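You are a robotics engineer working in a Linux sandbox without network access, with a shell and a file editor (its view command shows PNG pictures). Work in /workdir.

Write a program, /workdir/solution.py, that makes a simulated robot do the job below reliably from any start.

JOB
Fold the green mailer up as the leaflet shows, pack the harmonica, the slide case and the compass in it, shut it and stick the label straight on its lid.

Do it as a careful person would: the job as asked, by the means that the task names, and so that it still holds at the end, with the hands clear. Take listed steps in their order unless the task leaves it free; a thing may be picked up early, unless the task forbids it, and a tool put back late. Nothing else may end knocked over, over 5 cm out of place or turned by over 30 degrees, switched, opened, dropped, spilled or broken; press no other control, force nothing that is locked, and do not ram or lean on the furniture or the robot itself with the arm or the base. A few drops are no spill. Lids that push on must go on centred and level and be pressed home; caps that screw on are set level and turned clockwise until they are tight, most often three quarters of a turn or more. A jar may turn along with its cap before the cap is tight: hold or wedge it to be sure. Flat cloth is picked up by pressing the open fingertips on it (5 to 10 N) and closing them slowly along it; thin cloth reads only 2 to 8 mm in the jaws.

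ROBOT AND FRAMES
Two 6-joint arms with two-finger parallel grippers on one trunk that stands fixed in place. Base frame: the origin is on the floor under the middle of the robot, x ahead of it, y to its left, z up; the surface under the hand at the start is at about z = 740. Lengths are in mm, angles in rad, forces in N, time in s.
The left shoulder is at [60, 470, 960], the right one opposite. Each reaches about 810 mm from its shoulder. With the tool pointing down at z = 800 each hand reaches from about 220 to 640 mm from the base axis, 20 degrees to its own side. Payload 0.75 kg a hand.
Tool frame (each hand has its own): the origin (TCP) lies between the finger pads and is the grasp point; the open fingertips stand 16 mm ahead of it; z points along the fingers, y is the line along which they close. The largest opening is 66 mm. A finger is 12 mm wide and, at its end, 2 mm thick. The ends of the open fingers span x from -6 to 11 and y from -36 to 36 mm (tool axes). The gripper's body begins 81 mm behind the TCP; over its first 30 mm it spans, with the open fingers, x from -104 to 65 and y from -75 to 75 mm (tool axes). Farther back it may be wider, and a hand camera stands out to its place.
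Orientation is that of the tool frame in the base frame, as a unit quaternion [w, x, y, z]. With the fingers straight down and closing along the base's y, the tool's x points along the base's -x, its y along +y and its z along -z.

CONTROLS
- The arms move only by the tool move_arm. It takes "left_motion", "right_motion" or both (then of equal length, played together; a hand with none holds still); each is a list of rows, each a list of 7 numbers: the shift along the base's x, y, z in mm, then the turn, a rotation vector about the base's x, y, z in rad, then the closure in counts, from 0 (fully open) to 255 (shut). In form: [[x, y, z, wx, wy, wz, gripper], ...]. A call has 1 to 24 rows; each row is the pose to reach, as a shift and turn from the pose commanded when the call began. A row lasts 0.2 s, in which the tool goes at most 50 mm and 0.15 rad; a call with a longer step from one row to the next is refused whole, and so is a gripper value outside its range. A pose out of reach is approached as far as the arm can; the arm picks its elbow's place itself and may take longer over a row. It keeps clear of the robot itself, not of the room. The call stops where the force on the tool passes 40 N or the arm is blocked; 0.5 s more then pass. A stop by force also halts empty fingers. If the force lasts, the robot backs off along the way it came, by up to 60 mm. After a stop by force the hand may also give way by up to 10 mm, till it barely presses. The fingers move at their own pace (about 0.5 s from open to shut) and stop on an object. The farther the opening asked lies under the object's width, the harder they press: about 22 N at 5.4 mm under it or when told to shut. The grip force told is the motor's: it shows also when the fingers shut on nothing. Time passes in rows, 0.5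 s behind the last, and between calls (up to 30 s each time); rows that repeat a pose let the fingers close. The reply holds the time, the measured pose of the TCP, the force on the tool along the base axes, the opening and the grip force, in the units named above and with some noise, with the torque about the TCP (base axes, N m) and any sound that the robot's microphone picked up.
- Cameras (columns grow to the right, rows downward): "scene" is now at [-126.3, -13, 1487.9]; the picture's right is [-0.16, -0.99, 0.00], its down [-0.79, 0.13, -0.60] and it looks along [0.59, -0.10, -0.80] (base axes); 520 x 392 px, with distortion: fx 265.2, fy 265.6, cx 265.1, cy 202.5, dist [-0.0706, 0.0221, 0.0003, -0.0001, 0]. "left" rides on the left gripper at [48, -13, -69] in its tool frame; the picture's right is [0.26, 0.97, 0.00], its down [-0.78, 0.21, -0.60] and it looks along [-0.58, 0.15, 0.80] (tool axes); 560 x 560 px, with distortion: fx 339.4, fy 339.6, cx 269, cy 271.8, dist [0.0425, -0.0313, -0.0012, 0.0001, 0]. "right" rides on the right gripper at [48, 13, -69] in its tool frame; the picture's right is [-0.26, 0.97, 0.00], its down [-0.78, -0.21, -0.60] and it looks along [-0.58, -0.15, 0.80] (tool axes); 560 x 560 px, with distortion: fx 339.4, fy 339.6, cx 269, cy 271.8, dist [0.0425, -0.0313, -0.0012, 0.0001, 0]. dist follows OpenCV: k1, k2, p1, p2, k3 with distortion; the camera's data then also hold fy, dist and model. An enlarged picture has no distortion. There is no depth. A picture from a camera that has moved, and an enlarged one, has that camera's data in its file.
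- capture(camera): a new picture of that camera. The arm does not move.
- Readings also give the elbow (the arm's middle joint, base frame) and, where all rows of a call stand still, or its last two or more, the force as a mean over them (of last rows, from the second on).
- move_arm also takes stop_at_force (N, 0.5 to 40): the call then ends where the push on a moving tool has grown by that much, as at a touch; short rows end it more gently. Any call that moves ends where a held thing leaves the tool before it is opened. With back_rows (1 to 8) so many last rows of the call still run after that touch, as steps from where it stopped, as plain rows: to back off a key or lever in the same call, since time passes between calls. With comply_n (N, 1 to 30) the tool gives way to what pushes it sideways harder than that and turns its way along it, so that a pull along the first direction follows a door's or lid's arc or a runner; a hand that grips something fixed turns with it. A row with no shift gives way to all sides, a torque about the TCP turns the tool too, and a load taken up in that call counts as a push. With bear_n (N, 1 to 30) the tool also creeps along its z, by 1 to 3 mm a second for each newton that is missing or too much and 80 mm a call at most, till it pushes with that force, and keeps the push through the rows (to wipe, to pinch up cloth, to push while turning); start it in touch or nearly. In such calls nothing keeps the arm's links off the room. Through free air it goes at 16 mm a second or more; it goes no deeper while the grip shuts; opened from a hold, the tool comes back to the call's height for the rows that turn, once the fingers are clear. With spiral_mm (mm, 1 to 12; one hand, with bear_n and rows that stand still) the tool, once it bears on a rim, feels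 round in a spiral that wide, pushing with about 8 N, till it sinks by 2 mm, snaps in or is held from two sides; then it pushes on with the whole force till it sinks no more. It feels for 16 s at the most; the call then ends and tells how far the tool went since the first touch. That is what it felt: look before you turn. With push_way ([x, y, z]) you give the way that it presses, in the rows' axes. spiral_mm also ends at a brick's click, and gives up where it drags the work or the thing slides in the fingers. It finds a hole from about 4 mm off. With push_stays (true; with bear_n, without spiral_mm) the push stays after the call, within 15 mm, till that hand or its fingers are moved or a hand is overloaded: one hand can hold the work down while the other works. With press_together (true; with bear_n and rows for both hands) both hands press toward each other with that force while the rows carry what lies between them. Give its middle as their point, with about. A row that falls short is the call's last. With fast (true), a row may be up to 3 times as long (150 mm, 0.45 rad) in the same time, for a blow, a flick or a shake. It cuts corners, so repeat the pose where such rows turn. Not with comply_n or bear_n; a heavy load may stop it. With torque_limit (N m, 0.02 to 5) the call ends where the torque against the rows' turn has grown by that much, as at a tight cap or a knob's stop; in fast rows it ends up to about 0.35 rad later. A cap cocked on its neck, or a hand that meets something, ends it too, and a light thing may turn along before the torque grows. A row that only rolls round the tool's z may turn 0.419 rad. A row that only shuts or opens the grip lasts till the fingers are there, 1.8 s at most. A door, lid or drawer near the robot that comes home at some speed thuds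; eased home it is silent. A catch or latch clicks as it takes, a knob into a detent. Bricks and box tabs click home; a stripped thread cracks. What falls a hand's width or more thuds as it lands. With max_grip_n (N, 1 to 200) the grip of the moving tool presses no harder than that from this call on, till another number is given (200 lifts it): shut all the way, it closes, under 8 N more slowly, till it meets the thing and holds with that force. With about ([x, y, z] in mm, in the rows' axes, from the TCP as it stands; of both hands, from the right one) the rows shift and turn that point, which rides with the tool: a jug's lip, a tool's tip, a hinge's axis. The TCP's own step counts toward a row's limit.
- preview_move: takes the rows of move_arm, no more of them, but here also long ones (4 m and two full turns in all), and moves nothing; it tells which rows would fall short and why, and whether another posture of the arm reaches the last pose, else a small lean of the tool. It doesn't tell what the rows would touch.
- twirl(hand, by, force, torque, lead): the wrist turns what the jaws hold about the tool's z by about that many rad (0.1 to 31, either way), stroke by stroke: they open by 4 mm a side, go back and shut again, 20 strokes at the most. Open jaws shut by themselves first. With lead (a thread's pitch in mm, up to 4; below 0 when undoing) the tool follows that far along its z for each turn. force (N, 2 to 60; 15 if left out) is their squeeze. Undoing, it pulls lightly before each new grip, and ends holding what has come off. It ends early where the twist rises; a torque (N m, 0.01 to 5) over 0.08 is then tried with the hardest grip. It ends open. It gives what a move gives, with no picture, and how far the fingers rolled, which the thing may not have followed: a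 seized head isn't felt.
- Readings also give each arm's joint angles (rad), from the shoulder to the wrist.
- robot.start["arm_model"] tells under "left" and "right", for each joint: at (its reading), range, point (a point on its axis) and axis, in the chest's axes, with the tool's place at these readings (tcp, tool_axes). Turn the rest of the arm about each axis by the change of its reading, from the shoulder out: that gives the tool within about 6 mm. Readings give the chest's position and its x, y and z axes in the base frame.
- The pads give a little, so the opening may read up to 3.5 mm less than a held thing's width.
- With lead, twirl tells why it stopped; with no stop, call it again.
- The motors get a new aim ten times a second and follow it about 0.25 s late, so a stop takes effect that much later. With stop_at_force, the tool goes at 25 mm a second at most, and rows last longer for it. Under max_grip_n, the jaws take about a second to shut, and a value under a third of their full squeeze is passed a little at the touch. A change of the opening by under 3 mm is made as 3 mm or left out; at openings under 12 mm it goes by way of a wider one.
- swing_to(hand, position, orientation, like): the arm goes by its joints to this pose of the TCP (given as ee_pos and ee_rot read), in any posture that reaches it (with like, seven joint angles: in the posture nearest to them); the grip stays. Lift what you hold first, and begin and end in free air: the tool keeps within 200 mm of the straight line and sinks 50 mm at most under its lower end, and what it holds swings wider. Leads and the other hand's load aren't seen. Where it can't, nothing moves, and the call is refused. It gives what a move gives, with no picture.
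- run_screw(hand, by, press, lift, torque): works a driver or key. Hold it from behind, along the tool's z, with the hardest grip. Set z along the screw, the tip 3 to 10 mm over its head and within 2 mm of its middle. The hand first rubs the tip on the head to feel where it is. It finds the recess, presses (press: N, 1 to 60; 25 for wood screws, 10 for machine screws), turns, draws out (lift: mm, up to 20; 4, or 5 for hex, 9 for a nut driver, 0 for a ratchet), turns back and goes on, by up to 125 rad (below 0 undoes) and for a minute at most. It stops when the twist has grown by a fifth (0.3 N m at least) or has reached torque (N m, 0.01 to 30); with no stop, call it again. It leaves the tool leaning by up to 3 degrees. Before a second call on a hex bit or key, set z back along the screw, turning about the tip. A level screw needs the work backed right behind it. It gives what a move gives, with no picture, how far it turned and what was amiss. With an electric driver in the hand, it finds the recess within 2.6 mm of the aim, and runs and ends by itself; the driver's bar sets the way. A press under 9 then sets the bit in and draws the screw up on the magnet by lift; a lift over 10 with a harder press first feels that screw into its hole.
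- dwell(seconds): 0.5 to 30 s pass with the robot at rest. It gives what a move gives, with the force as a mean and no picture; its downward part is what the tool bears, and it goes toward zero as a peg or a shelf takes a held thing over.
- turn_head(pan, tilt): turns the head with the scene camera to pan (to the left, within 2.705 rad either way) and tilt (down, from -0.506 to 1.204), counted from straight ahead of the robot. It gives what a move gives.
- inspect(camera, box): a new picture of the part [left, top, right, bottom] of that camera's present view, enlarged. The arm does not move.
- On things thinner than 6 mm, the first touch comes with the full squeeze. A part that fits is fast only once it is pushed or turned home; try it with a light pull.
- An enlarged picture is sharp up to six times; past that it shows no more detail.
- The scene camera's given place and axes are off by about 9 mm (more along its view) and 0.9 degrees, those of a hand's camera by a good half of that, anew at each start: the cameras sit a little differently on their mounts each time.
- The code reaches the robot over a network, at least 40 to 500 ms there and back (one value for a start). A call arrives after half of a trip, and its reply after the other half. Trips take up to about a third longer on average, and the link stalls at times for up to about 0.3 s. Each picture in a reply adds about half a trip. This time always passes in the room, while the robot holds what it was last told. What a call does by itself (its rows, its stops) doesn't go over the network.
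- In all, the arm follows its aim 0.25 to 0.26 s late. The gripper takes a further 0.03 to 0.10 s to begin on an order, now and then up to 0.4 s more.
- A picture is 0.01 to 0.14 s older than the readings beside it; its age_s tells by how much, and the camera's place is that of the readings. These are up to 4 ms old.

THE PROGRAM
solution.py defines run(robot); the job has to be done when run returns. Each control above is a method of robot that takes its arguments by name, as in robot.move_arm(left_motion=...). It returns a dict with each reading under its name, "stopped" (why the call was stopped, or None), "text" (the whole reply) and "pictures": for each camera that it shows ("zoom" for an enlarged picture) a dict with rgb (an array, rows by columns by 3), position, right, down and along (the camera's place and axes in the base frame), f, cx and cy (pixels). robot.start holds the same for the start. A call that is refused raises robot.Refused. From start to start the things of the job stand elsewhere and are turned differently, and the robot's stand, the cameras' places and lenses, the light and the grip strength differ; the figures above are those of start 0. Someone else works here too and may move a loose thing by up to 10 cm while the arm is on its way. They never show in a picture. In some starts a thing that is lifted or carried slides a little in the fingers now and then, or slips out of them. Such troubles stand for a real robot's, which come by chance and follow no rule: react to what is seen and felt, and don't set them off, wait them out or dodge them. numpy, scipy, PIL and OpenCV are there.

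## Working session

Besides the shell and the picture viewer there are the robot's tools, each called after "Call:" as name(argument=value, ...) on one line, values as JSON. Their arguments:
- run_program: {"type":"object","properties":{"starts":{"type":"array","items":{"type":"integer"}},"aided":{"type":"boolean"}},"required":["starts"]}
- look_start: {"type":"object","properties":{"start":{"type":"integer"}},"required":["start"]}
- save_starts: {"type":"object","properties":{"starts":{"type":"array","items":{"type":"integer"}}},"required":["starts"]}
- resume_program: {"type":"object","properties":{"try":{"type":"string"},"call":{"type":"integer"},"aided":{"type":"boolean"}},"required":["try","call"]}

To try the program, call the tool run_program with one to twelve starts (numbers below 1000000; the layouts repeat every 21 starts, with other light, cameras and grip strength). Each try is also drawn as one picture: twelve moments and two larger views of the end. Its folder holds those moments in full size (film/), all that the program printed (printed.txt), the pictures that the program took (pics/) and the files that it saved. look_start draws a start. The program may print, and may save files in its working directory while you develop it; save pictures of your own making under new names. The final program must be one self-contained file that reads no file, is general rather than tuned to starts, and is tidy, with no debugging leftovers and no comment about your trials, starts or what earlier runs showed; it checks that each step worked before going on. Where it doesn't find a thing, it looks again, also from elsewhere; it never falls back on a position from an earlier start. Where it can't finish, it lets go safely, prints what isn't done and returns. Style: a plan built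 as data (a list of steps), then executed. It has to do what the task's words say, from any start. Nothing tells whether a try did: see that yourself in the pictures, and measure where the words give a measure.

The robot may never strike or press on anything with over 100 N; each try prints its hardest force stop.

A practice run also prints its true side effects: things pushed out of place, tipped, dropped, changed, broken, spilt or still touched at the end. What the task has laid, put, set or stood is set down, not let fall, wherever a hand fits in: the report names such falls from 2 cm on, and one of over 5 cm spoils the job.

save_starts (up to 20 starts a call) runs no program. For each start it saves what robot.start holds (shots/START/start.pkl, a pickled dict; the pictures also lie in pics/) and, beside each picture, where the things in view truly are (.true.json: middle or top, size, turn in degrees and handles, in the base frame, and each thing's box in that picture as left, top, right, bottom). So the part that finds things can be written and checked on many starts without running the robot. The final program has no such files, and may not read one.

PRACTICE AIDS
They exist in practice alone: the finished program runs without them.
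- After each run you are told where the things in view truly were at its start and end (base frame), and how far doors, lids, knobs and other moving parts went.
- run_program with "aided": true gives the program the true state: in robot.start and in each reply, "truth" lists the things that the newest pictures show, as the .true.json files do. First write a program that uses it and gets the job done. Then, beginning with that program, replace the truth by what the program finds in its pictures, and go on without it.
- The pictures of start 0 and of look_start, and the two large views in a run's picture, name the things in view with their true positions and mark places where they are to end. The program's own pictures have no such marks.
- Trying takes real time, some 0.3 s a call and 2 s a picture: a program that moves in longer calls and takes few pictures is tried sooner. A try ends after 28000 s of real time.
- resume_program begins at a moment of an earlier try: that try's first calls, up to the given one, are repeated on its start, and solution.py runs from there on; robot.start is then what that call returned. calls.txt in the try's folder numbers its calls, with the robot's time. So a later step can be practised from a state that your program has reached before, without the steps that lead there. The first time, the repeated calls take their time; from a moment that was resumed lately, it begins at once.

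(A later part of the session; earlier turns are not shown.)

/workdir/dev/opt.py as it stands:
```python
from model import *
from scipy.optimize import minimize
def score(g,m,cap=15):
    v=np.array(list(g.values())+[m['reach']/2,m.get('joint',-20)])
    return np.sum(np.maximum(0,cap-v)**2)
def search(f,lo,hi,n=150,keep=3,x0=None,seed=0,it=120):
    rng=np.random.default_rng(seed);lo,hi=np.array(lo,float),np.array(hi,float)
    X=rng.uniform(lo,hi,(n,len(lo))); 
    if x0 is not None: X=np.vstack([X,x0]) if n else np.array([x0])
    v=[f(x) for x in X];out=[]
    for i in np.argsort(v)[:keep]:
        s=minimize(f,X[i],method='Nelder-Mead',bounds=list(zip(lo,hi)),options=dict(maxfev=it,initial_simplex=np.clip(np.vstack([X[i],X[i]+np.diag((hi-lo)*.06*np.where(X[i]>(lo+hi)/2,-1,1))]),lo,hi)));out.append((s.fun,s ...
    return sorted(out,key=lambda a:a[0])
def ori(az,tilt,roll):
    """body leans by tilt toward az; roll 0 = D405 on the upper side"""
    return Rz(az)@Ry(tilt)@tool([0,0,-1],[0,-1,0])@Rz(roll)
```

```bash
cd /workdir; cat dev/core.py dev/geo.py
```

```text
from geo import *
from blank import *
import pickle,os,glob,copy,re
HANDS=('left','right'); SIDE={'left':1,'right':-1}
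TIP=np.array([2.5,0,16.])
TABLE=740.
np.set_printoptions(precision=1,suppress=True,linewidth=200)
def lagmodel(h,q,s):
    g=grav(h,q)
    mid=np.array([0,.07+.145*g[1],.1*g[2],0,.05,0]); half=np.array([.13,.145*g[1]-.09,.55,.15,.25,.2])
    return np.radians(mid-half*s)
KJ=np.array([100,265,227,60,210,60.])
def give(h,q,F,at=TIP):
    p,R,P,A=fk(h,q,True); return np.cross(A,p+R@at-P)@np.asarray(F,float)/1000/KJ
def ik1(h,p,R,near=None):
    q,d=ik(h,p,R)
    if q is None: raise ValueError('%s out of reach %s %.0f'%(h,p,d))
    if near is None: return q[0]
    return min(q,key=lambda a:np.abs(a-near).sum())
class Rig:
    def __init__(s,robot):
        s.robot=robot; s.log=[]; s.r=dict(robot.start); s.T={}
        s.off={h:np.zeros(6) for h in HANDS}; s.mount={h:np.zeros(6) for h in HANDS}
        s.cmd={h:s.read(h) for h in HANDS}
        s.qd={h:s.q(h) for h in HANDS}; s.dir={h:np.zeros(6) for h in HANDS}; s.trim={h:np.zeros(6) for h in HANDS}
        s.goal={h:s.tip(h) for h in HANDS}
        s.grip={h:int(round(255*(1-min(66,s.r[h+'_width'])/66))) for h in HANDS}
        s.F={h:np.zeros(3) for h in HANDS}
        s.n=0; s.note(robot.start,'start'); s.n=0
    # --- dev
    def note(s,r,tag):
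        s.r={**s.r,**r}; s.n+=1
        for t in r.get('truth',[]) or []: s.T[t['name'].replace('green mailer ','')]={**t,'n':s.n}
        e={k:v for k,v in s.r.items() if k not in('arm_model',)}
        e['tag']=tag; e['cmd']=dict(s.cmd); e['goal']=dict(s.goal); e['n']=s.n; e['tip']={h:s.tip(h) for h in HANDS}
        e['pictures']={k:{a:b for a,b in v.items() if a!='rgb'} for k,v in r.get('pictures',{}).items()}; s.log.append(e)
        e['state']=copy.deepcopy({k:v for k,v in s.__dict__.items() if k not in('robot','log','r')})
        if tag=='move' or tag=='swing':
            extra=[l for l in r['text'].split('\n') if not l.startswith(('time','left_','right_','chest','head','left joints','right joints','stops so far'))]
            if any(extra): print('  [%d]'%s.n,' | '.join(extra).replace('; the commanded pose is now the measured one','')[:250])
        return r
    def save(s): pickle.dump(s.log,open('log.pkl','wb'))
    def mark(s,name):
        st={k:v for k,v in s.__dict__.items() if k not in('robot','log')}
        st['r']={k:v for k,v in s.r.items() if k!='pictures'}
        pickle.dump(st,open('state_%s.pkl'%name,'wb')); print('MARK',name,'call',s.n)
    def restore(s,path):
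        s.__dict__.update(pickle.load(open(path,'rb')))
    def resume(s,run,n):
        e=[e for e in pickle.load(open('/workdir/runs/%s/log.pkl'%run,'rb')) if e['n']==n][-1]
        s.__dict__.update(e['state']); s.r={**{k:v for k,v in e.items() if k!='state'},**s.robot.start}; s.log=[]
    def angles(s):
        ab={'front wall':'F','back wall':'B','left front ear':'lfe','right front ear':'rfe','left back ear':'lbe','right back ear':'rbe','left outer wall':'lo','left wall top':'lt','left inner wall':'li','right outer wall':'ro','right wall top':'rt','right inner wall':'ri','lid':'L','left lid wing':'lw','right lid wing':'rw'}
        t=s.T['green mailer']
        return 'box %d,%d,%d,%d/%d '%(*t['centre'],t['yaw'],t['tilt'])+' '.join('%s=%d'%(ab.get(k,k),round(t['now'])) for k,t in s.T.items() if 'now' in t and abs(t['now'])>=2 and t['n']==s.n and k not in getattr(s,'mute',()))
    # --- readings
    def read(s,h): return np.array(s.r[h+'_ee_pos']),q2R(s.r[h+'_ee_rot'])
    def q(s,h): return np.delete(s.r[h+'_joint angles'],2)
    def true(s,h):
        q=s.q(h);p0,R0=fk(h,q);p1,R1=fk(h,q+s.off[h]);p,R=s.read(h)
        return p+p1-p0,R1
    def tip(s,h):
        p,R=s.true(h); return p+R@TIP,R
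    def err(s,h): return s.tip(h)[0]-s.goal[h][0]
    # --- motion
    def swing(s,h,p,R,flip=False):
        p=np.array(p,float); q=ik(h,p-R@TIP,R)[0][int(flip)]-s.off[h]; d=np.sign(q-s.q(h))
        pc,Rc=fk(h,q-lagmodel(h,q,d))
        r=s.robot.swing_to(hand=h,position=[float(x) for x in pc],orientation=R2q(Rc),like=[float(x) for x in np.insert(q,2,0)])
        s.cmd[h]=(pc,Rc); s.qd[h]=q; s.dir[h]=d; s.goal[h]=(p,R); s.trim[h]=np.zeros(6); return s.note(r,'swing')
    def send(s,C,again=0,**kw):
        """C: hand -> list of commanded (p,R,grip)"""
        out={h:[] for h in C}; last={h:s.cmd[h] for h in C}
        for k in range(len(next(iter(C.values())))):
            m=max(max(np.linalg.norm(C[h][k][0]-last[h][0])/46,np.linalg.norm(logR(C[h][k][1]@last[h][1].T))/.125) for h in C); m=max(1,int(np.ceil(m)))
            for h in C:
                p,R,gr=C[h][k];p0,R0=last[h];d=logR(R@R0.T)
                out[h]+=[(p0+(p-p0)*t,rv(d*t)@R0,gr) for t in np.arange(1,m+1)/m]; last[h]=(p,R)
        n=len(next(iter(out.values())));k=0
        while k<n:
            m=min(24,n-k)
            while any(np.linalg.norm(logR(w[1]@s.cmd[h][1].T))>1.3 for h in out for w in out[h][k:k+m]): m-=1
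            a={h+'_motion':[[*map(float,w[0]-s.cmd[h][0]),*map(float,logR(w[1]@s.cmd[h][1].T)),int(w[2])] for w in P[k:k+m]] for h,P in out.items()}
            r=s.robot.move_arm(**a,**kw)
            for h,P in out.items(): s.cmd[h]=P[k+m-1][:2]; s.grip[h]=P[k+m-1][2]
            s.note(r,'move'); k+=m
            short=[h for h in out if h+' hand out of reach' in r['text']]
            if r['stopped']:
                row=int(re.search(r'row (\d+)',r['text']).group(1))
                rest={h:P[k-m+row-1:] for h,P in out.items()}
                for h in HANDS:
                    if h not in rest: rest[h]=[(*s.cmd[h],s.grip[h])]*(n-k+m-row+1)
                    s.cmd[h]=s.read(h)
                if 'left the tool' in r['stopped'] and again<6 and not getattr(s,'carry',0):
                    for h in out:
                        if '(%s hand)'%h in r['text']:
                            s.cmd[h]=rest[h][0][:2]
                            s.note(s.robot.swing_to(hand=h,position=[float(x) for x in s.cmd[h][0]],orientation=R2q(s.cmd[h][1]),like=list(s.r[h+'_joint angles'])),'swing')
                    return s.send(rest,again+1,**kw)
                raise RuntimeError('stop')
            for h in short: s.cmd[h]=s.read(h)
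            if short and 'short by 0.' not in r['text']: raise RuntimeError('short')
        return r
    def follow(s,paths,**kw):
        """paths: hand -> list of true tip poses (p,R[,grip]), one a row"""
        C={}
        for h,P in paths.items():
            C[h]=[]; gr=s.grip[h]
            for w in P:
                q=ik1(h,w[0]-w[1]@TIP,w[1],s.qd[h])-s.off[h]
                if len(w)>3: s.F[h]=np.array(w[3],float)
                q=q+give(h,q,s.F[h])
                s.dir[h]=np.clip(s.dir[h]+(q-s.qd[h])/np.radians(.08),-1,1); s.qd[h]=q; s.trim[h]*=.9
                if len(w)>2: gr=w[2]
                C[h].append((*fk(h,q-lagmodel(h,q,s.dir[h])+s.trim[h]),gr))
            s.goal[h]=(np.array(P[-1][0],float),P[-1][1])
        return s.send(C,**kw)
    def go(s,goals,v=30,w=0.11,hold=0,**kw):
        """goals: hand -> list of waypoints (p,R[,grip]); straight legs"""
        goals={h:(g if isinstance(g,list) else [g]) for h,g in goals.items()}
        P={h:[] for h in goals}; cur={h:(*s.goal[h],s.grip[h],s.F[h]) for h in goals}
        for k in range(max(len(g) for g in goals.values())):
            G={h:g[min(k,len(g)-1)] for h,g in goals.items()}
            G={h:(np.array(g[0],float),g[1],g[2] if len(g)>2 and g[2] is not None else cur[h][2],np.array(g[3],float) if len(g)>3 else np.zeros(3)) for h,g in G.items()}
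            n=max(1,*[int(np.ceil(max(np.linalg.norm(G[h][0]-cur[h][0])/v,np.linalg.norm(logR(G[h][1]@cur[h][1].T))/w,np.linalg.norm(G[h][3]-cur[h][3])/3)-1e-6)) for h in G])
            for h,g in G.items():
                p0,R0,g0,F0=cur[h]; d=logR(g[1]@R0.T)
                P[h]+=[(p0+(g[0]-p0)*t,rv(d*t)@R0,int(round(g0+(g[2]-g0)*t)),F0+(g[3]-F0)*t) for t in np.arange(1,n+1)/n]; cur[h]=g
        for h in P: P[h]+=[P[h][-1]]*hold
        return s.follow(P,**kw)
    def settle(s,hands,tol=1.0,tries=3):
        for _ in range(tries):
            C={}
            for h in hands:
                e=s.err(h)
                if np.linalg.norm(e)<tol: continue
                p,R,P,A=fk(h,s.q(h),True);J=np.cross(A,p+R@TIP-P).T[:,:3]
                dq=np.zeros(6);dq[:3]=-np.linalg.solve(J.T@J+np.eye(3)*400,J.T@e)
                for j in range(3):
                    if abs(dq[j])*np.linalg.norm(J[:,j])<tol*.4: continue
                    new=np.sign(dq[j])
                    qc=s.q(h)[j]+dq[j]-lagmodel(h,s.qd[h],np.full(6,new))[j]
                    old=s.qd[h][j]-lagmodel(h,s.qd[h],s.dir[h])[j]+s.trim[h][j]
                    if s.dir[h][j]*new>.9: qc=old+dq[j]
                    s.dir[h][j]=new; s.trim[h][j]=qc-s.qd[h][j]+lagmodel(h,s.qd[h],s.dir[h])[j]
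                C[h]=[(*fk(h,s.qd[h]-lagmodel(h,s.qd[h],s.dir[h])+s.trim[h]),s.grip[h])]
            if not C: break
            s.send(C)
    # --- cameras
    def cap(s,c): return s.fix(c,s.note(s.robot.capture(camera=c),'cap '+c)['pictures'][c])
    def zoom(s,c,box): return s.fix(c,s.note(s.robot.inspect(camera=c,box=[int(b) for b in box]),'zoom '+c)['pictures']['zoom'])
    def fix(s,c,p):
        if c=='scene': q=moved(p,s.scene_d,np.asarray(p['position'])) if hasattr(s,'scene_d') else p
        else: q=handcam(c,s.q(c),p,np.r_[s.off[c],s.mount[c]])
        s.log[-1]['cam']={k:v for k,v in q.items() if k!='rgb'}
        return q
    def look(s,X,half=170):
        u=project(s.scene0,X);r=half*s.scene0['f']/np.linalg.norm(X-s.scene0['position'])
        return s.zoom('scene',[u[0]-r,u[1]-r*.75,u[0]+r,u[1]+r*.75])
def handcam(h,q,p,x):
    p0,R0=fk(h,q);p1,R1=fk(h,q+x[:6]);Rc=R0.T@camR(p);pc=R0.T@(p['position']-p0)
    o=dict(p);o['position']=p1+R1@(pc+x[9:12]);o['right'],o['down'],o['along']=(R1@rv(x[6:9])@Rc).T;return o
def find_blank(p):
    """coarse pose of the flat blank from a picture"""
    S=3.;gx,gy=np.meshgrid(np.arange(100,760,S),np.arange(-420,420,S),indexing='ij')
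    u=project(p,np.stack([gx,gy,np.full(gx.shape,TABLE+3)],-1)).astype(np.float32)
    m=cv2.remap(greenmask(p['rgb']).astype(np.float32),u[...,0],u[...,1],cv2.INTER_LINEAR)
    best=(-1e9,)
    for yaw in np.radians(np.arange(-180,180,4)):
        k=np.zeros((201,201),np.float32);xy=B2W((0,0,yaw),POLY)[:,:2]/S+100
        cv2.fillPoly(k,[np.int32(xy[:,::-1].round())],1)
        sc=cv2.filter2D(m,-1,k,borderType=cv2.BORDER_CONSTANT);i=np.unravel_index(sc.argmax(),sc.shape)
        if sc[i]>best[0]: best=(sc[i],gx[i],gy[i],yaw,sc[i]/k.sum())
    return np.array(best[1:4]),best[4]
VIEWS=[(20,15,0,60,-80,330),(70,10,-50,0,-40,300),(80,35,40,60,-60,260),(45,0,70,40,-100,330),(90,25,-100,20,-120,260),(60,30,0,-20,-150,220),(30,20,-130,40,-120,300)]
def calibrate(g):
    pose=g.box; data={h:[] for h in HANDS}
    for h in HANDS:
        sg=SIDE[h]
        for az,tilt,roll,ay,ax,dist in VIEWS:
            R=Rz(-sg*az)@Ry(-tilt)@Rz(sg*roll)@DOWN
            look=R@unit([-0.72,0.18*sg,0.66])*0+R@unit([-0.35,0.1*sg,0.93])
            aim=np.array([pose[0]+ay,pose[1]-sg*ax,TABLE]); p=aim-look*dist-R@[48,0,-69]+R@TIP
            p[0]=max(p[0],290)
            for k in range(30):
                q,d=ik(h,p-R@TIP,R)
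                if q is not None and d<585: break
                p=p+unit((SH[h]-p)*[1,1,0])*10
            try: g.swing(h,p,R)
            except g.robot.Refused as e: print(e); continue
            raw=g.note(g.robot.capture(camera=h),'cap '+h)['pictures'][h]; c=g.fix(h,raw)
            f=fitcam(c,pose)
            if f is None or np.median(abs(f['res'][f['ok']]))>.6: print('bad view',h,az); continue
            ok=f['ok']&(abs(f['res'])<1.5)
            idx=np.nonzero(ok)[0]
            data[h].append((g.q(h),raw,PS[idx],f['tgt'][ok],f['n'][ok]))
            pose=solve_cal(g,data,pose)
        g.swing(h,[300,400*sg,1000],DOWN)
    g.box=pose
def solve_cal(g,data,pose):
    def res(x):
        r=[(x[:2]-g.box[:2])/20,[(x[2]-g.box[2])/.03]]
        for i,h in enumerate(HANDS):
            y=x[3+12*i:15+12*i]
            r.append(y/np.r_[np.radians([.5,.5,.7,2.5,2.5,2.5]),[.008]*3,[3]*3])
            for q,raw,P,t,n in data[h]:
                e=((project(handcam(h,q,raw,y),B2W(x[:3],P))-t)*n).sum(1); r.append(e/1.0*np.sqrt(20/len(e)))
        return np.concatenate(r)
    x0=np.r_[pose,g.off['left'],g.mount['left'],g.off['right'],g.mount['right']]
    s=least_squares(res,x0,x_scale=np.r_[1,1,.003,([.003]*9+[1]*3)*2],max_nfev=8);x=s.x
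    for i,h in enumerate(HANDS): g.off[h]=x[3+12*i:9+12*i];g.mount[h]=x[9+12*i:15+12*i]
    g.calcost=s.cost
    return x[:3]
def startup(g):
    g.swing('right',[300,-400,1000],DOWN); g.swing('left',[300,400,1000],DOWN)
    g.note(g.robot.turn_head(pan=0.0,tilt=0.95),'head')
    sc=g.cap('scene'); g.box,score=find_blank(sc); g.scene0={k:v for k,v in sc.items() if k!='rgb'}
    z=g.look(B2W(g.box,np.array([0,70.])),300)
    f=fitcam(z,g.box,prior=(.003,3)); 
    calibrate(g)
    f=fitcam(z,g.box,prior=(.02,10)); g.scene_d=f['d']; g.scene0=moved(g.scene0,f['d'],np.asarray(z['position']))
    tp=truepose(g.T)
    print('box',g.box[:2],np.degrees(g.box[2]).round(2),'true',tp[:2],np.degrees(tp[2]).round(2),'cost',round(g.calcost))
    for h in HANDS: print(h,np.degrees(g.off[h]),np.degrees(g.mount[h][:3]),g.mount[h][3:])
def W(g,x,y,z=0):
    return B2W(g.box,np.array([x,y],float),TABLE+z)
def BR(g): return rv([0,0,g.box[2]])
def lean(g,h,az,tilt,yaxis):
    """tool whose body leans by tilt toward azimuth az (box frame, 0=+x, 90=+y); tool y nearest to azimuth yaxis"""
    a,t,y=np.radians([az,tilt,yaxis])
    z=-np.array([np.cos(a)*np.sin(t),np.sin(a)*np.sin(t),np.cos(t)])
    return BR(g)@tool(z,[np.cos(y),np.sin(y),0])

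def B(g,P):
    return BR(g).T@(np.asarray(P)-[g.box[0],g.box[1],TABLE])
def sync(g):
    """dev: box pose from the truth, plus the calibration's frame shift"""
    T={k:v for k,v in g.T.items() if v['n']==g.n and 'pivot' in v and (k in('front wall','back wall') or 'outer' in k or abs(v['pivot'][2]-741.5)<1)}
    T['green mailer']=g.T['green mailer']
    t=truepose(T) if len(T)>3 else np.r_[g.T['green mailer']['centre'][:2],np.radians(g.T['green mailer']['yaw'])]
    g.box=t+g.shift
def rep(g,tag,hs=HANDS,at=None):
    print(tag,g.angles(),*['| %s %s f%s'%(h[0],B(g,g.tip(h)[0]+(0 if at is None else g.tip(h)[1]@at)),np.array(g.r[h+'_ft_force']).round().astype(int)) for h in hs])
import numpy as np
from scipy.spatial.transform import Rotation as Ro
def rv(v): return Ro.from_rotvec(np.asarray(v,float)).as_matrix()
def logR(R): return Ro.from_matrix(R).as_rotvec()
def Rx(d): return rv([np.radians(d),0,0])
def Ry(d): return rv([0,np.radians(d),0])
def Rz(d): return rv([0,0,np.radians(d)])
def q2R(q): return Ro.from_quat([q[1],q[2],q[3],q[0]]).as_matrix()
def R2q(R):
    x=Ro.from_matrix(R).as_quat(); return [float(x[3]),float(x[0]),float(x[1]),float(x[2])]
def unit(v): v=np.asarray(v,float); return v/np.linalg.norm(v)
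DOWN=np.diag([-1.,1,-1])
SH={'left':np.array([60,470,960.]),'right':np.array([60,-470,960.])}
LO=np.array([-3.05,-1.815,0.035,-3.05,-1.83,-3.05]);HI=np.array([3.05,1.2217,3.1,3.05,2.199,3.05])
def ik(hand,p,R):
    """joint angles (6) with wrist pitch>=0 and the flipped one, plus wrist distance"""
    s=-1 if hand=='left' else 1
    w=np.asarray(p,float)-200*R[:,2]-SH[hand]
    az=np.arctan2(w[1],w[0]); r=np.hypot(w[0],w[1]); d=np.linalg.norm(w)
    a,b=np.hypot(59.55,300),300.; off=np.arctan2(59.55,300)
    if d>a+b: return None,d
    e=np.arccos((d*d-a*a-b*b)/(2*a*b))
    th=np.arctan2(r,w[2])-np.arctan2(b*np.sin(e),a+b*np.cos(e))
    q2=th-off; q3=e+off
    M=(rv([0,0,az])@rv([0,q2+q3,0])).T@R
    A,B,C=Ro.from_matrix(M).as_euler('ZYZ')
    wrap=lambda x:(x+np.pi)%(2*np.pi)-np.pi
    return [np.array([s*az,q2,q3,s*A,B,s*C]),np.array([s*az,q2,q3,s*wrap(A+np.pi),-B,s*wrap(C+np.pi)])],d
def tool(z,y):
    z=unit(z);y=np.asarray(y,float);y=unit(y-z*(y@z));return np.c_[np.cross(y,z),y,z]
def camR(p): 
    R=np.c_[p['right'],p['down'],p['along']]; u,s,vt=np.linalg.svd(R); return u@vt
def project(p,X):
    X=np.asarray(X,float); c=(X-np.asarray(p['position']))@camR(p)
    x,y=c[...,0]/c[...,2],c[...,1]/c[...,2]
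    if 'dist' in p and p['dist'] is not None:
        k1,k2,p1,p2,k3=p['dist']; r=x*x+y*y; f=1+k1*r+k2*r*r+k3*r**3
        x,y=x*f+2*p1*x*y+p2*(r+2*x*x),y*f+p1*(r+2*y*y)+2*p2*x*y
    return np.stack([p['f']*x+p['cx'],p.get('fy',p['f'])*y+p['cy']],-1)
def load(f):
    import json,cv2
    p=json.load(open(f[:-4]+'.json')); p['rgb']=cv2.imread(f)[...,::-1].copy(); return p
def fk(hand,q,full=False):
    s=-1 if hand=='left' else 1
    R=np.eye(3);p=SH[hand].copy();P=[];A=[]
    for qi,ax,l in zip(q,([0,0,s],[0,1,0],[0,1,0],[0,0,s],[0,1,0],[0,0,s]),([0,0,0],[59.55,0,300],[0,0,200],[0,0,100],[0,0,104.7],[0,0,95])):
        P.append(p);A.append(R@ax);R=R@rv(np.array(ax)*qi);p=p+R@l
    return (p,R,np.array(P),np.array(A)) if full else (p,R)
def grav(hand,q):
    """gravity torque per joint in N m (rough link masses)"""
    p,R,P,A=fk(hand,q,True)
    ms=[(1,.79,P[1]*.3+P[2]*.7),(2,.32,(P[2]+P[3])/2),(3,.41,P[3]*.5+P[4]*.5),(4,.115,P[4]*.5+P[5]*.5),(5,.85,P[5]+R@[-12,0,-5])]
    t=np.zeros(6)
    for j,m,c in ms:
        for i in range(j+1): t[i]+=A[i]@np.cross(c-P[i],[0,0,-9.81*m])/1000
    return t
```

```bash
cd /workdir; cat dev/steps.py
```

```text
from core import *
from model import frames,on
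from opt import ori
Z=np.array([0,0,1.])
def cnt(w): return None if w is None else int(round(255*(1-min(w,66)/66)))
def wp(g,p,R,w=None,F=(0,0,0)): return (W(g,*p),BR(g)@R,cnt(w),BR(g)@np.array(F,float))
def mv(g,h,*way,**kw): return g.go({h:[wp(g,*w) for w in way]},**kw)
def fly(g,h,p,R,flip=False): return g.swing(h,W(g,*p),BR(g)@R,flip)
def here(g,h): return B(g,g.goal[h][0]),BR(g).T@g.goal[h][1]
def shift(g,h,d,w=None,**kw):
    p,R=here(g,h); return mv(g,h,(p+d,R,w),**kw)
def wait(g,t): g.note(g.robot.dwell(seconds=t),'dwell')
def say(g,tag,*hs):
    print(g.n,tag,g.angles(),*['| %s w%.0f/%.0f e%s f%s'%(h[0],g.r[h+'_width'],g.r[h+'_grasp_force'],BR(g).T@g.err(h),(BR(g).T@g.r[h+'_ft_force']).round().astype(int)) for h in hs])
def park(g,h):
    s=-SIDE[h]; fly(g,h,(s*260,-20,200),ori(90-90*s,25,0))
def hold(g,h,xy,R,force=20,high=90):
    p=np.r_[xy,2.8+6*abs(R[2,0])+2*abs(R[2,1])]
    fly(g,h,p+Z*high,R); mv(g,h,(p+Z*high*.7,R,0),(p+Z*6,R),v=25)
    mv(g,h,(p,R),(p,R,0,-Z*force),v=3)
def unhold(g,h,high=90):
    p,R=here(g,h); mv(g,h,(p,R),(p+Z*high,R),v=25)
def brace(g,h,F): p,R=here(g,h); mv(g,h,(p,R,0,F))
def see(g,h):
    c=g.cap(h); f=fitcam(c,g.box,rads=(12,6,3,3))
    if f is not None: print('cam err deg',np.degrees(f['d'][:3]),'mm',f['d'][3:],'at tip',BR(g).T@(rv(f['d'][:3])@(g.tip(h)[0]-c['position'])+c['position']+f['d'][3:]-g.tip(h)[0]))
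def spat(out,lean,flip=1):
    """open gripper leaning outward, lower finger as a spatula, D405 to the back"""
    out=np.array([*out,0.]); t=np.radians(lean); return tool(-out*np.sin(t)-Z*np.cos(t),out*np.sign(out[0])*flip)
def low(R): return -R[:,1]*np.sign(R[2,1])
def edgelift(g,h,hinge,out,r,top,R,push=6,need=1,high=70):
    o=np.array([*out,0.]); c=np.r_[hinge,1.4]; f=R[:,1]*np.sign(R[:,1]@o)*33; side=6*abs(R[2,0])
    def P(th,dr=0,fr=0,ft=0,dn=-1,dz=0):
        t=np.radians(th); e=o*np.cos(t)+Z*np.sin(t); n=Z*np.cos(t)-o*np.sin(t)
        return (c+(r+dr)*e+Z*(dz+side)+dn*n-f,R,66,-fr*e+ft*n)
    fly(g,h,*P(0,8,dz=high)[:2]); mv(g,h,P(0,8,dz=high*.7),P(0,5,dz=5),v=25); g.settle([h])
    mv(g,h,P(0,3,0,-3),P(0,0,push+1,-3),v=2.5); say(g,'edge',h)
    mv(g,h,*[P(t,0,push,need) for t in np.linspace(0,top,int(top/8)+1)],v=4); say(g,'lift',h)
    return P
def front(g):
    h='right'; R=Ry(10)@Rx(5)@ori(0,0,180)
    hold(g,'left',(-3,19),ori(148,38,150),18); brace(g,'left',(0,-5,-18)); sync(g)
    P=edgelift(g,h,(30,-56.5),(0,-1),58.8,40,R,push=11,need=3)
    brace(g,'left',(0,-2,-18))
    mv(g,h,P(48,-1,4,4,-3),*[P(t,-8,0,4,-3) for t in np.linspace(60,138,9)],v=8); say(g,'top',h); wait(g,18); say(g,'held',h)
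    mv(g,h,*[P(t,-6,dn=-3) for t in np.linspace(130,70,5)],v=10); shift(g,h,Z*50); say(g,'rel',h)
    unhold(g,'left')
def corner(th,al,be,w,grip=None,x=86,r=43,F=(0,0,0),dz=0,lag=0):
    Rw,t=frames({'B':th})['B']; a,b=np.radians([al,be])
    R=Rx(-lag)@Rw@tool(-np.array([np.cos(b)*np.cos(a),np.cos(b)*np.sin(a),np.sin(b)]),[0,0,1])
    return Rw@[x,56.5+r,1.4 if w<4 else 0]+t+R@[0,w/2,0]+Z*dz,R,w if grip is None else grip,Rw@F
def back(g):
    h='right'; P=corner
    park(g,h); hold(g,'left',(0,20),ori(258,28,170),18); sync(g)
    E=edgelift(g,h,(95,82),(1,0),53,62,spat((1,0),10,-1)); wait(g,6)
    mv(g,h,E(62),E(62,12),E(60,40,dz=50),v=12); say(g,'ear',h)
    fly(g,h,*P(0,0,30,66,x=190,r=35,dz=110)[:2],flip=True); sync(g)
    mv(g,h,P(0,0,30,66,x=160,r=35,dz=30),P(0,0,30,66,x=145,r=38,dz=5),v=20); g.settle([h])
    mv(g,h,P(0,0,30,66,x=110,r=40,dz=3),P(4,0,30,66,x=98,F=(-3,0,1)),v=6); say(g,'under',h)
    mv(g,h,P(20,0,28,60,x=96,F=(-2,0,5)),P(65,10,16,45,x=96,F=(-2,0,5)),v=6,w=.06); say(g,'65',h); wait(g,5)
    mv(g,h,P(22,0,22,45,x=100),v=8,w=.08)
    back2(g)
def back2(g):
    h='right'; P=corner; X=82
    mv(g,h,P(22,0,22,45,x=X,r=41),v=8,w=.08); say(g,'in',h)
    mv(g,h,P(45,6,20,40,x=X,F=(0,0,2)),P(60,15,14,35,x=X,F=(0,0,2)),P(75,26,6,28,x=X,F=(0,0,3)),P(85,34,0,22,x=X,F=(0,0,3)),v=6,w=.06); say(g,'85',h); g.look(W(g,60,50,40),150)
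    def Q(th,D): return (*P(th,34,-6*(th-85)/60,0,0,x=X,lag=max(0,th-125)*.5)[:3],-Z*D)
    mv(g,h,Q(85,0),hold=4,max_grip_n=22); say(g,'pinch',h)
    mv(g,h,Q(85,8))
    unhold(g,'left',70); say(g,'unhold',h); park(g,'left')
    mv(g,h,*[Q(t,np.interp(t,(120,146),(8,13))) for t in np.linspace(85,146,8)],v=6,w=.06); say(g,'top',h); g.look(W(g,0,0,60),220)
    wait(g,20); say(g,'held',h)
    mv(g,h,*[Q(t,5) for t in np.linspace(140,88,5)],Q(87,0),v=6,w=.06); say(g,'ret',h)
    mv(g,h,(*Q(87,0)[:2],30),hold=1); p,R=here(g,h); mv(g,h,(p-R[:,2]*90,R)); say(g,'off',h)
def peek(g,tag=''):
    g.look(W(g,0,10,50),200); print(g.n,tag,g.angles())
def drag(g,pose,pts=((-125,-10),(125,-10)),force=8):
    Rs=dict(left=ori(180,25,-90),right=ori(0,25,90)); P={h:np.r_[xy,4] for h,xy in zip(HANDS,pts)}
    for h in HANDS: fly(g,h,P[h]+Z*90,Rs[h])
    g.go({h:[wp(g,P[h]+Z*60,Rs[h],0),wp(g,P[h]+Z*6,Rs[h])] for h in HANDS},v=25)
    g.go({h:[wp(g,P[h],Rs[h]),wp(g,P[h],Rs[h],0,-Z*force)] for h in HANDS},v=3)
    a=g.box.copy(); way={h:[] for h in HANDS}; d=np.array(pose)-a; push=BR(g).T@np.r_[unit(d[:2]),0]*force*.35
    for t in np.linspace(0,1,6):
        g.box=a+d*t
        for h in HANDS: way[h].append(wp(g,P[h],Rs[h],0,-Z*force+push))
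    g.go(way,v=8)
    g.go({h:[wp(g,P[h],Rs[h]),wp(g,P[h]+Z*90,Rs[h])] for h in HANDS},v=25); sync(g); say(g,'drag')
M=np.diag([-1.,1,1]); MT=np.diag([1.,-1,1])
def side(s,p,R,w=None,F=(0,0,0)):
    return (np.array(p,float),R,w,np.array(F,float)) if s>0 else (M@p,M@R@MT,w,M@F)
def hands(s): return ('right','left') if s>0 else ('left','right')
def holdin(g,s,force=14):
    p,R,*_=side(s,(-24,9,0),ori(240,20,148)); hold(g,hands(s)[1],p[:2],R,force,110)
def ear(g,s,sy,top=137):
    h=hands(s)[0]; k='rbe' if sy>0 else 'rfe'
    def P(a,e=36,dn=-4,d=(0,0,0)):
        az=(-14 if sy>0 else 3)+sy*(30 if sy>0 else 17)*(135-a)/145
        return side(s,on({'B':82,'F':83,k:a},k,95+e,sy*(56.5+28),dn)+d,ori(az,55 if sy>0 else 45,0),0)
    fly(g,h,*P(-10,45,-14,(45,0,80))[:2]); mv(g,h,P(-10,45,-14,(35,0,45)),P(-10,42,-14),v=25)
    mv(g,h,*[P(a) for a in np.linspace(0,top,10)],v=9); peek(g,'ear top'); say(g,'',h); wait(g,16)
    mv(g,h,*[P(a) for a in np.linspace(top,80,4)],P(70,36,-14),P(70,36,-14,(45,0,60)),v=14); peek(g,'ear done')
def ears(g,s):
    park(g,hands(s)[0]); holdin(g,s); sync(g); ear(g,s,1); ear(g,s,-1); unhold(g,hands(s)[1],110)
def raise_side(g,s):
    h=hands(s)[0]
    R=side(s,Z,spat((1,0),10,-1))[1]
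    E=edgelift(g,h,(s*160,0),(s,0),60.5,80,R,push=5); peek(g); wait(g,8)
    mv(g,h,E(80),E(78,12),E(70,30,dz=30),v=12); peek(g,'inner')
    def P(x,z,lam,w=66,F=(0,0,0),y=-8):
        R=spat((1,0),lam,-1); return side(s,np.array([x,y,z])-low(R)*w/2,R,w,F)
    def arc(th,lam,r=62,F=2):
        t=np.radians(th); return P(98.2+r*np.cos(t)+2*np.sin(t),1.4+r*np.sin(t)-2*np.cos(t),lam,F=(-F*np.sin(t),0,F*np.cos(t)))
    mv(g,h,P(235,60,40),P(215,12,50),v=20); g.settle([h]); mv(g,h,P(172,8,50),arc(10,50,68),v=8); peek(g,'under')
    mv(g,h,arc(25,50,62),arc(40,48,56),arc(55,44,52),arc(70,38,48),arc(82,35,45),arc(92,35,45,3),v=7); peek(g,'up'); say(g,'',h); wait(g,10)
    mv(g,h,arc(70,38,45),arc(45,48,45,0),P(175,20,52),P(215,34,60),v=12); peek(g,'out')
def roll(g,s):
    h=hands(s)[0]
    def P(x,z,lam,w=66,F=(0,0,0),y=-12,grip=None):
        R=spat((1,0),lam,-1); u=R@[0,1,0]*np.sign(R[0,1]); return side(s,np.array([x,y,z])-u*w/2,R,w if grip is None else grip,F)
    I=(-3,0,0)
    mv(g,h,P(200,32,60),P(140,32,60),P(100,32,60,66,I),v=10); peek(g,'60'); say(g,'',h)
    mv(g,h,P(100,32,48,63,I),P(100,32,35,58,I),v=5,w=.06); peek(g,'35')
    mv(g,h,P(100,32,25,52,I),P(100,32,15,45,I),P(100,32,7,39,I),P(100,31,0,33,I),v=4,w=.05); peek(g,'0'); say(g,'',h)
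    mv(g,h,P(100,30,0,22,I),v=2); peek(g,'w22'); say(g,'',h)
    mv(g,h,P(100,30,0,10,I,grip=0),v=2,hold=3,max_grip_n=22); peek(g,'shut'); say(g,'',h)
def ang(g,k):
    n={'F':'front wall','B':'back wall','lfe':'left front ear','rfe':'right front ear','lbe':'left back ear','rbe':'right back ear','ro':'right outer wall','rt':'right wall top','ri':'right inner wall','lo':'left outer wall','lt':'left wall top','li':'left inner wall','L':'lid','lw':'left lid wing','rw':'right lid wing','T':'tuck flap'}[k]
    return g.T[n]['now']
def upright(g,s,sy,e0=79,a0=79):
    h=hands(s)[0]; k='rbe' if sy>0 else 'rfe'; wl='B' if sy>0 else 'F'
    def P(a,w,up=0,F=0):
        A={wl:a,k:e0}; R=Rz(sy*(e0-90))@ori(-90,8,180)
        return side(s,on(A,k,95+33,sy*(56.5+38))+Z*up,R,w,(0,0,-F))
    fly(g,h,*P(a0,0,80)[:2]); mv(g,h,P(a0,36,50),P(a0,36),v=20)
    mv(g,h,P(a0,0),hold=3,max_grip_n=15); mv(g,h,P(92,0,0,8),v=3); say(g,'up',h); peek(g)
    mv(g,h,P(88,0),v=4); mv(g,h,P(88,30),hold=1); mv(g,h,P(88,30,70),v=25); peek(g,'rel')
def side2(g,s):
    h=hands(s)[0]
    R=side(s,Z,spat((1,0),10,-1))[1]
    E=edgelift(g,h,(s*160,0),(s,0),60.5,80,R,push=5); wait(g,5)
    mv(g,h,E(80),E(78,12),E(70,30,dz=30),v=12)
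    def P(x,z,lam,w=66,F=(0,0,0),y=-8,grip=None):
        R=spat((1,0),lam,-1); u=R@[0,1,0]*np.sign(R[0,1]); return side(s,np.array([x,y,z])-u*w/2,R,w if grip is None else grip,F)
    def arc(th,lam,r=62,F=2):
        t=np.radians(th); return P(98.2+r*np.cos(t)+3*np.sin(t),1.4+r*np.sin(t)-3*np.cos(t),lam,F=(-F*np.sin(t),0,F*np.cos(t)))
    mv(g,h,P(235,60,40),P(215,12,50),v=20); g.settle([h]); mv(g,h,P(172,8,50),arc(10,52,68),v=8)
    mv(g,h,arc(25,56,58),arc(40,60,48),v=7); peek(g,'40')
    mv(g,h,arc(55,62,42),arc(70,64,36),v=7); peek(g,'70')
    mv(g,h,arc(82,64,34),arc(90,62,32),v=5); peek(g,'90')
    I=(-2,0,0)
    mv(g,h,P(101,32,48,63,I),P(101,32,35,58,I),v=5,w=.06); peek(g,'35')
    mv(g,h,P(101,32,25,52,I),P(101,32,15,45,I),v=4,w=.05); peek(g,'15'); say(g,'',h)
    mv(g,h,P(101,32,7,39,I),P(101,31,0,33,I),v=4,w=.05); peek(g,'0'); say(g,'',h)
    mv(g,h,P(100,30,0,22,I),v=2); peek(g,'w22'); say(g,'',h)
    mv(g,h,P(100,30,0,10,I,grip=0),v=2,hold=3,max_grip_n=22); peek(g,'shut'); say(g,'',h)
def prefold(g,s):
    h=hands(s)[0]
    def O(x,z,lam,F=(0,0,0)):
        R=spat((1,0),lam,-1); u=R@[0,1,0]*np.sign(R[0,1]); return side(s,np.array([x,0,z])-u*33,R,66,F)
    E=edgelift(g,h,(s*160,0),(s,0),60.5,72,side(s,Z,spat((1,0),10,-1))[1],push=5)
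    mv(g,h,O(162,66,16,(-3,0,0)),O(140,70,22,(-3,0,0)),v=5); peek(g,'pre'); wait(g,5)
    mv(g,h,O(175,66,16),O(205,66,10),O(215,110,10),v=14); peek(g,'pre off')
def U(s,x,z,lam,w,F=(0,0,0),y=-8,grip=None,outer=False):
    R=spat((1,0),lam,-1); u=R@[0,1,0]*np.sign(R[0,1]); return side(s,np.array([x,y,z])+u*w/2*(-1 if outer else 1),R,w if grip is None else grip,F)
def side3(g,s):
    h=hands(s)[0]; I=(-2,0,0)
    mv(g,h,U(s,250,90,35,0),U(s,225,30,45,0),v=20)
    mv(g,h,U(s,192,33,46,0,I),U(s,171,55,52,10,I),U(s,147,70,56,35,I),v=8); peek(g,'a')
    mv(g,h,U(s,125,77,58,58,I),U(s,99,82,58,60,I),v=8); peek(g,'b')
    def L(x,z,lam,w,F=I,grip=None): return U(s,x,z,lam,w,F,grip=grip,outer=True)
    mv(g,h,L(112,34,56,60),L(101,34,52,60),v=6); peek(g,'c')
    mv(g,h,L(101,34,35,56),v=5,w=.06); peek(g,'35')
    mv(g,h,L(101,33,25,51),L(101,32,15,45),v=4,w=.05); peek(g,'15'); say(g,'',h)
    mv(g,h,L(101,32,7,39),L(101,31,0,33),v=4,w=.05); peek(g,'0'); say(g,'',h)
    mv(g,h,L(100,30,0,22),v=2); peek(g,'w22'); say(g,'',h)
    mv(g,h,L(100,30,0,10,grip=0),v=2,hold=3,max_grip_n=15); peek(g,'shut'); say(g,'',h)
def sweep(g,s):
    h=hands(s)[0]
    def O(ro,ph,d=64.3,dn=-1,fr=0,ft=0,lam=10,w=66,dz=0):
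        a,t=np.radians([ro,ro+ph]); e=np.array([np.cos(t),0,np.sin(t)]); n=np.array([-np.sin(t),0,np.cos(t)])
        p=np.array([98.2+58*np.cos(a),0,1.4+58*np.sin(a)+dz])+d*e+dn*n
        return U(s,p[0],p[2],lam,w,-fr*e+ft*n,y=0,outer=True)
    fly(g,h,*O(0,0,72,dz=70)[:2]); mv(g,h,O(0,0,72,dz=50),O(0,0,69,dz=5),v=25); g.settle([h])
    mv(g,h,O(0,0,67,ft=-3),O(0,0,fr=6,ft=-3),v=2.5); say(g,'edge',h)
    mv(g,h,O(1,3,fr=5,ft=1),O(3,11,fr=5,ft=1),O(6,20,fr=5,ft=1),O(10,30,fr=4,ft=1),O(15,38,fr=4,ft=1),v=5); peek(g,'15/38')
    mv(g,h,O(22,45,62,-2,3,2),O(30,52,60,-2,1,2,12,55),O(39,58,58,-2,0,2,14,45),v=6); peek(g,'39/58')
    mv(g,h,O(48,64,57,-2,0,2,16,35),O(62,72,56,-2,0,2,20,25),O(76,76,55,-2,0,2,25,20),v=7); peek(g,'76/76'); say(g,'',h); wait(g,8)
    mv(g,h,O(60,60,55,-3,0,0,25,20),O(42,42,55,-5,0,0,25,20),O(36,30,55,-20,0,0,30,20),v=14); peek(g,'off')
def roll2(g,s):
    h=hands(s)[0]; I=(-2,0,0)
    def L(x,z,lam,w,F=I,grip=None): return U(s,x,z,lam,w,F,grip=grip,outer=True)
    mv(g,h,U(s,215,80,45,30),U(s,205,65,54,64),v=20); sync(g)
    mv(g,h,U(s,165,68,55,66,I),U(s,135,78,56,66,I),U(s,105,82,56,66,I),v=9); peek(g,'b')
    mv(g,h,L(101,28,54,64),v=6); peek(g,'c')
    mv(g,h,L(101,30,35,58),v=5,w=.06); peek(g,'35')
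    mv(g,h,L(101,31,25,52),L(101,32,15,45),v=4,w=.05); peek(g,'15'); say(g,'',h)
    mv(g,h,L(101,32,7,39),L(101,31,0,33),v=4,w=.05); peek(g,'0'); say(g,'',h)
    mv(g,h,L(100,30,0,22),v=2); peek(g,'w22'); say(g,'',h)
    mv(g,h,L(100,30,0,10,grip=0),v=2,hold=3,max_grip_n=15); peek(g,'shut'); say(g,'',h)
def V(s,x,z,lam,w,F=(0,0,0),y=0,grip=None,outer=False,fw=10):
    R=Rx(fw)@spat((1,0),lam,1); u=R@[0,1,0]*np.sign(R[0,1]); return side(s,np.array([x,y,z])+u*w/2*(-1 if outer else 1),R,w if grip is None else grip,F)
def roll3(g,s):
    h,o=hands(s); I=(-2,0,0)
    def L(x,z,lam,w,F=I,grip=None): return V(s,x,z,lam,w,F,grip=grip,outer=True)
    fly(g,h,*V(s,210,130,12,40)[:2]); sync(g)
    mv(g,h,V(s,210,110,12,40),V(s,205,65,12,40),v=20)
    mv(g,h,V(s,165,70,14,50,I),V(s,135,80,17,60,I),V(s,105,83,20,66,I),v=9); peek(g,'b')
    mv(g,h,V(s,80,80,22,66,I),V(s,64,72,22,62,I),v=6); peek(g,'c')
    mv(g,h,V(s,61,60,20,54,I),L(101,37,16,42),v=5); peek(g,'d'); say(g,'',h)
    mv(g,h,L(101,34,8,36),L(101,30,2,30),v=4,w=.05); peek(g,'0'); say(g,'',h)
    mv(g,h,L(100,24,0,20,(0,0,-2)),v=2); peek(g,'w20'); say(g,'',h)
    mv(g,h,L(100,22,0,10,(0,0,-4),grip=0),v=2,hold=3,max_grip_n=15); peek(g,'shut'); say(g,'',h)
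    mv(g,h,L(100,22,0,10,(0,0,-8),grip=0),v=2,hold=5,max_grip_n=200); peek(g,'hard'); say(g,'',h)
def EP(s,z,w,F=0,x=-88):
    return side(s,(x,0,z),ori(180,65,0),w,(0,0,-F))
def roll4(g,s):
    h,o=hands(s); I=(-2,0,0)
    def L(x,z,lam,w,F=I,grip=None): return V(s,x,z,lam,w,F,grip=grip,outer=True)
    unhold(g,o,100); sync(g); fly(g,o,*EP(s,120,0)[:2]); mv(g,o,EP(s,110,66),EP(s,72,66),v=20)
    mv(g,o,EP(s,62,66),EP(s,60,66,8),v=3); say(g,'on ears',o,h); peek(g)
    mv(g,o,EP(s,51,36,8),v=1.5); say(g,'closed',o,h); peek(g)
    mv(g,h,L(101,34,8,36),L(101,30,2,30),v=4,w=.05); peek(g,'0'); say(g,'',h)
    mv(g,h,L(100,24,0,20,(0,0,-2)),v=2); peek(g,'w20'); say(g,'',h)
    mv(g,h,L(100,22,0,10,(0,0,-4),grip=0),v=2,hold=3,max_grip_n=15); peek(g,'shut'); say(g,'',h)
    mv(g,h,L(100,22,0,10,(0,0,-8),grip=0),v=2,hold=5,max_grip_n=200); peek(g,'hard'); say(g,'',h)
def roll5(g,s):
    h,o=hands(s); I=(-2,0,0)
    def L(x,z,lam,w,F=I,grip=None): return V(s,x,z,lam,w,F,grip=grip,outer=True)
    mv(g,h,L(101,28,10,46),L(101,20,4,42),L(101,13,2,35),v=4,w=.05); peek(g,'35'); say(g,'',h)
    mv(g,h,L(100,14,0,24,(0,0,0)),v=2); peek(g,'w24'); say(g,'',h)
    mv(g,h,L(100,15,0,14,(0,0,0),grip=0),v=2,hold=5,max_grip_n=200); peek(g,'shut'); say(g,'',h)
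    mv(g,h,L(100,17,0,10,(0,0,4),grip=0),v=2,hold=5); peek(g,'up'); say(g,'',h)
```

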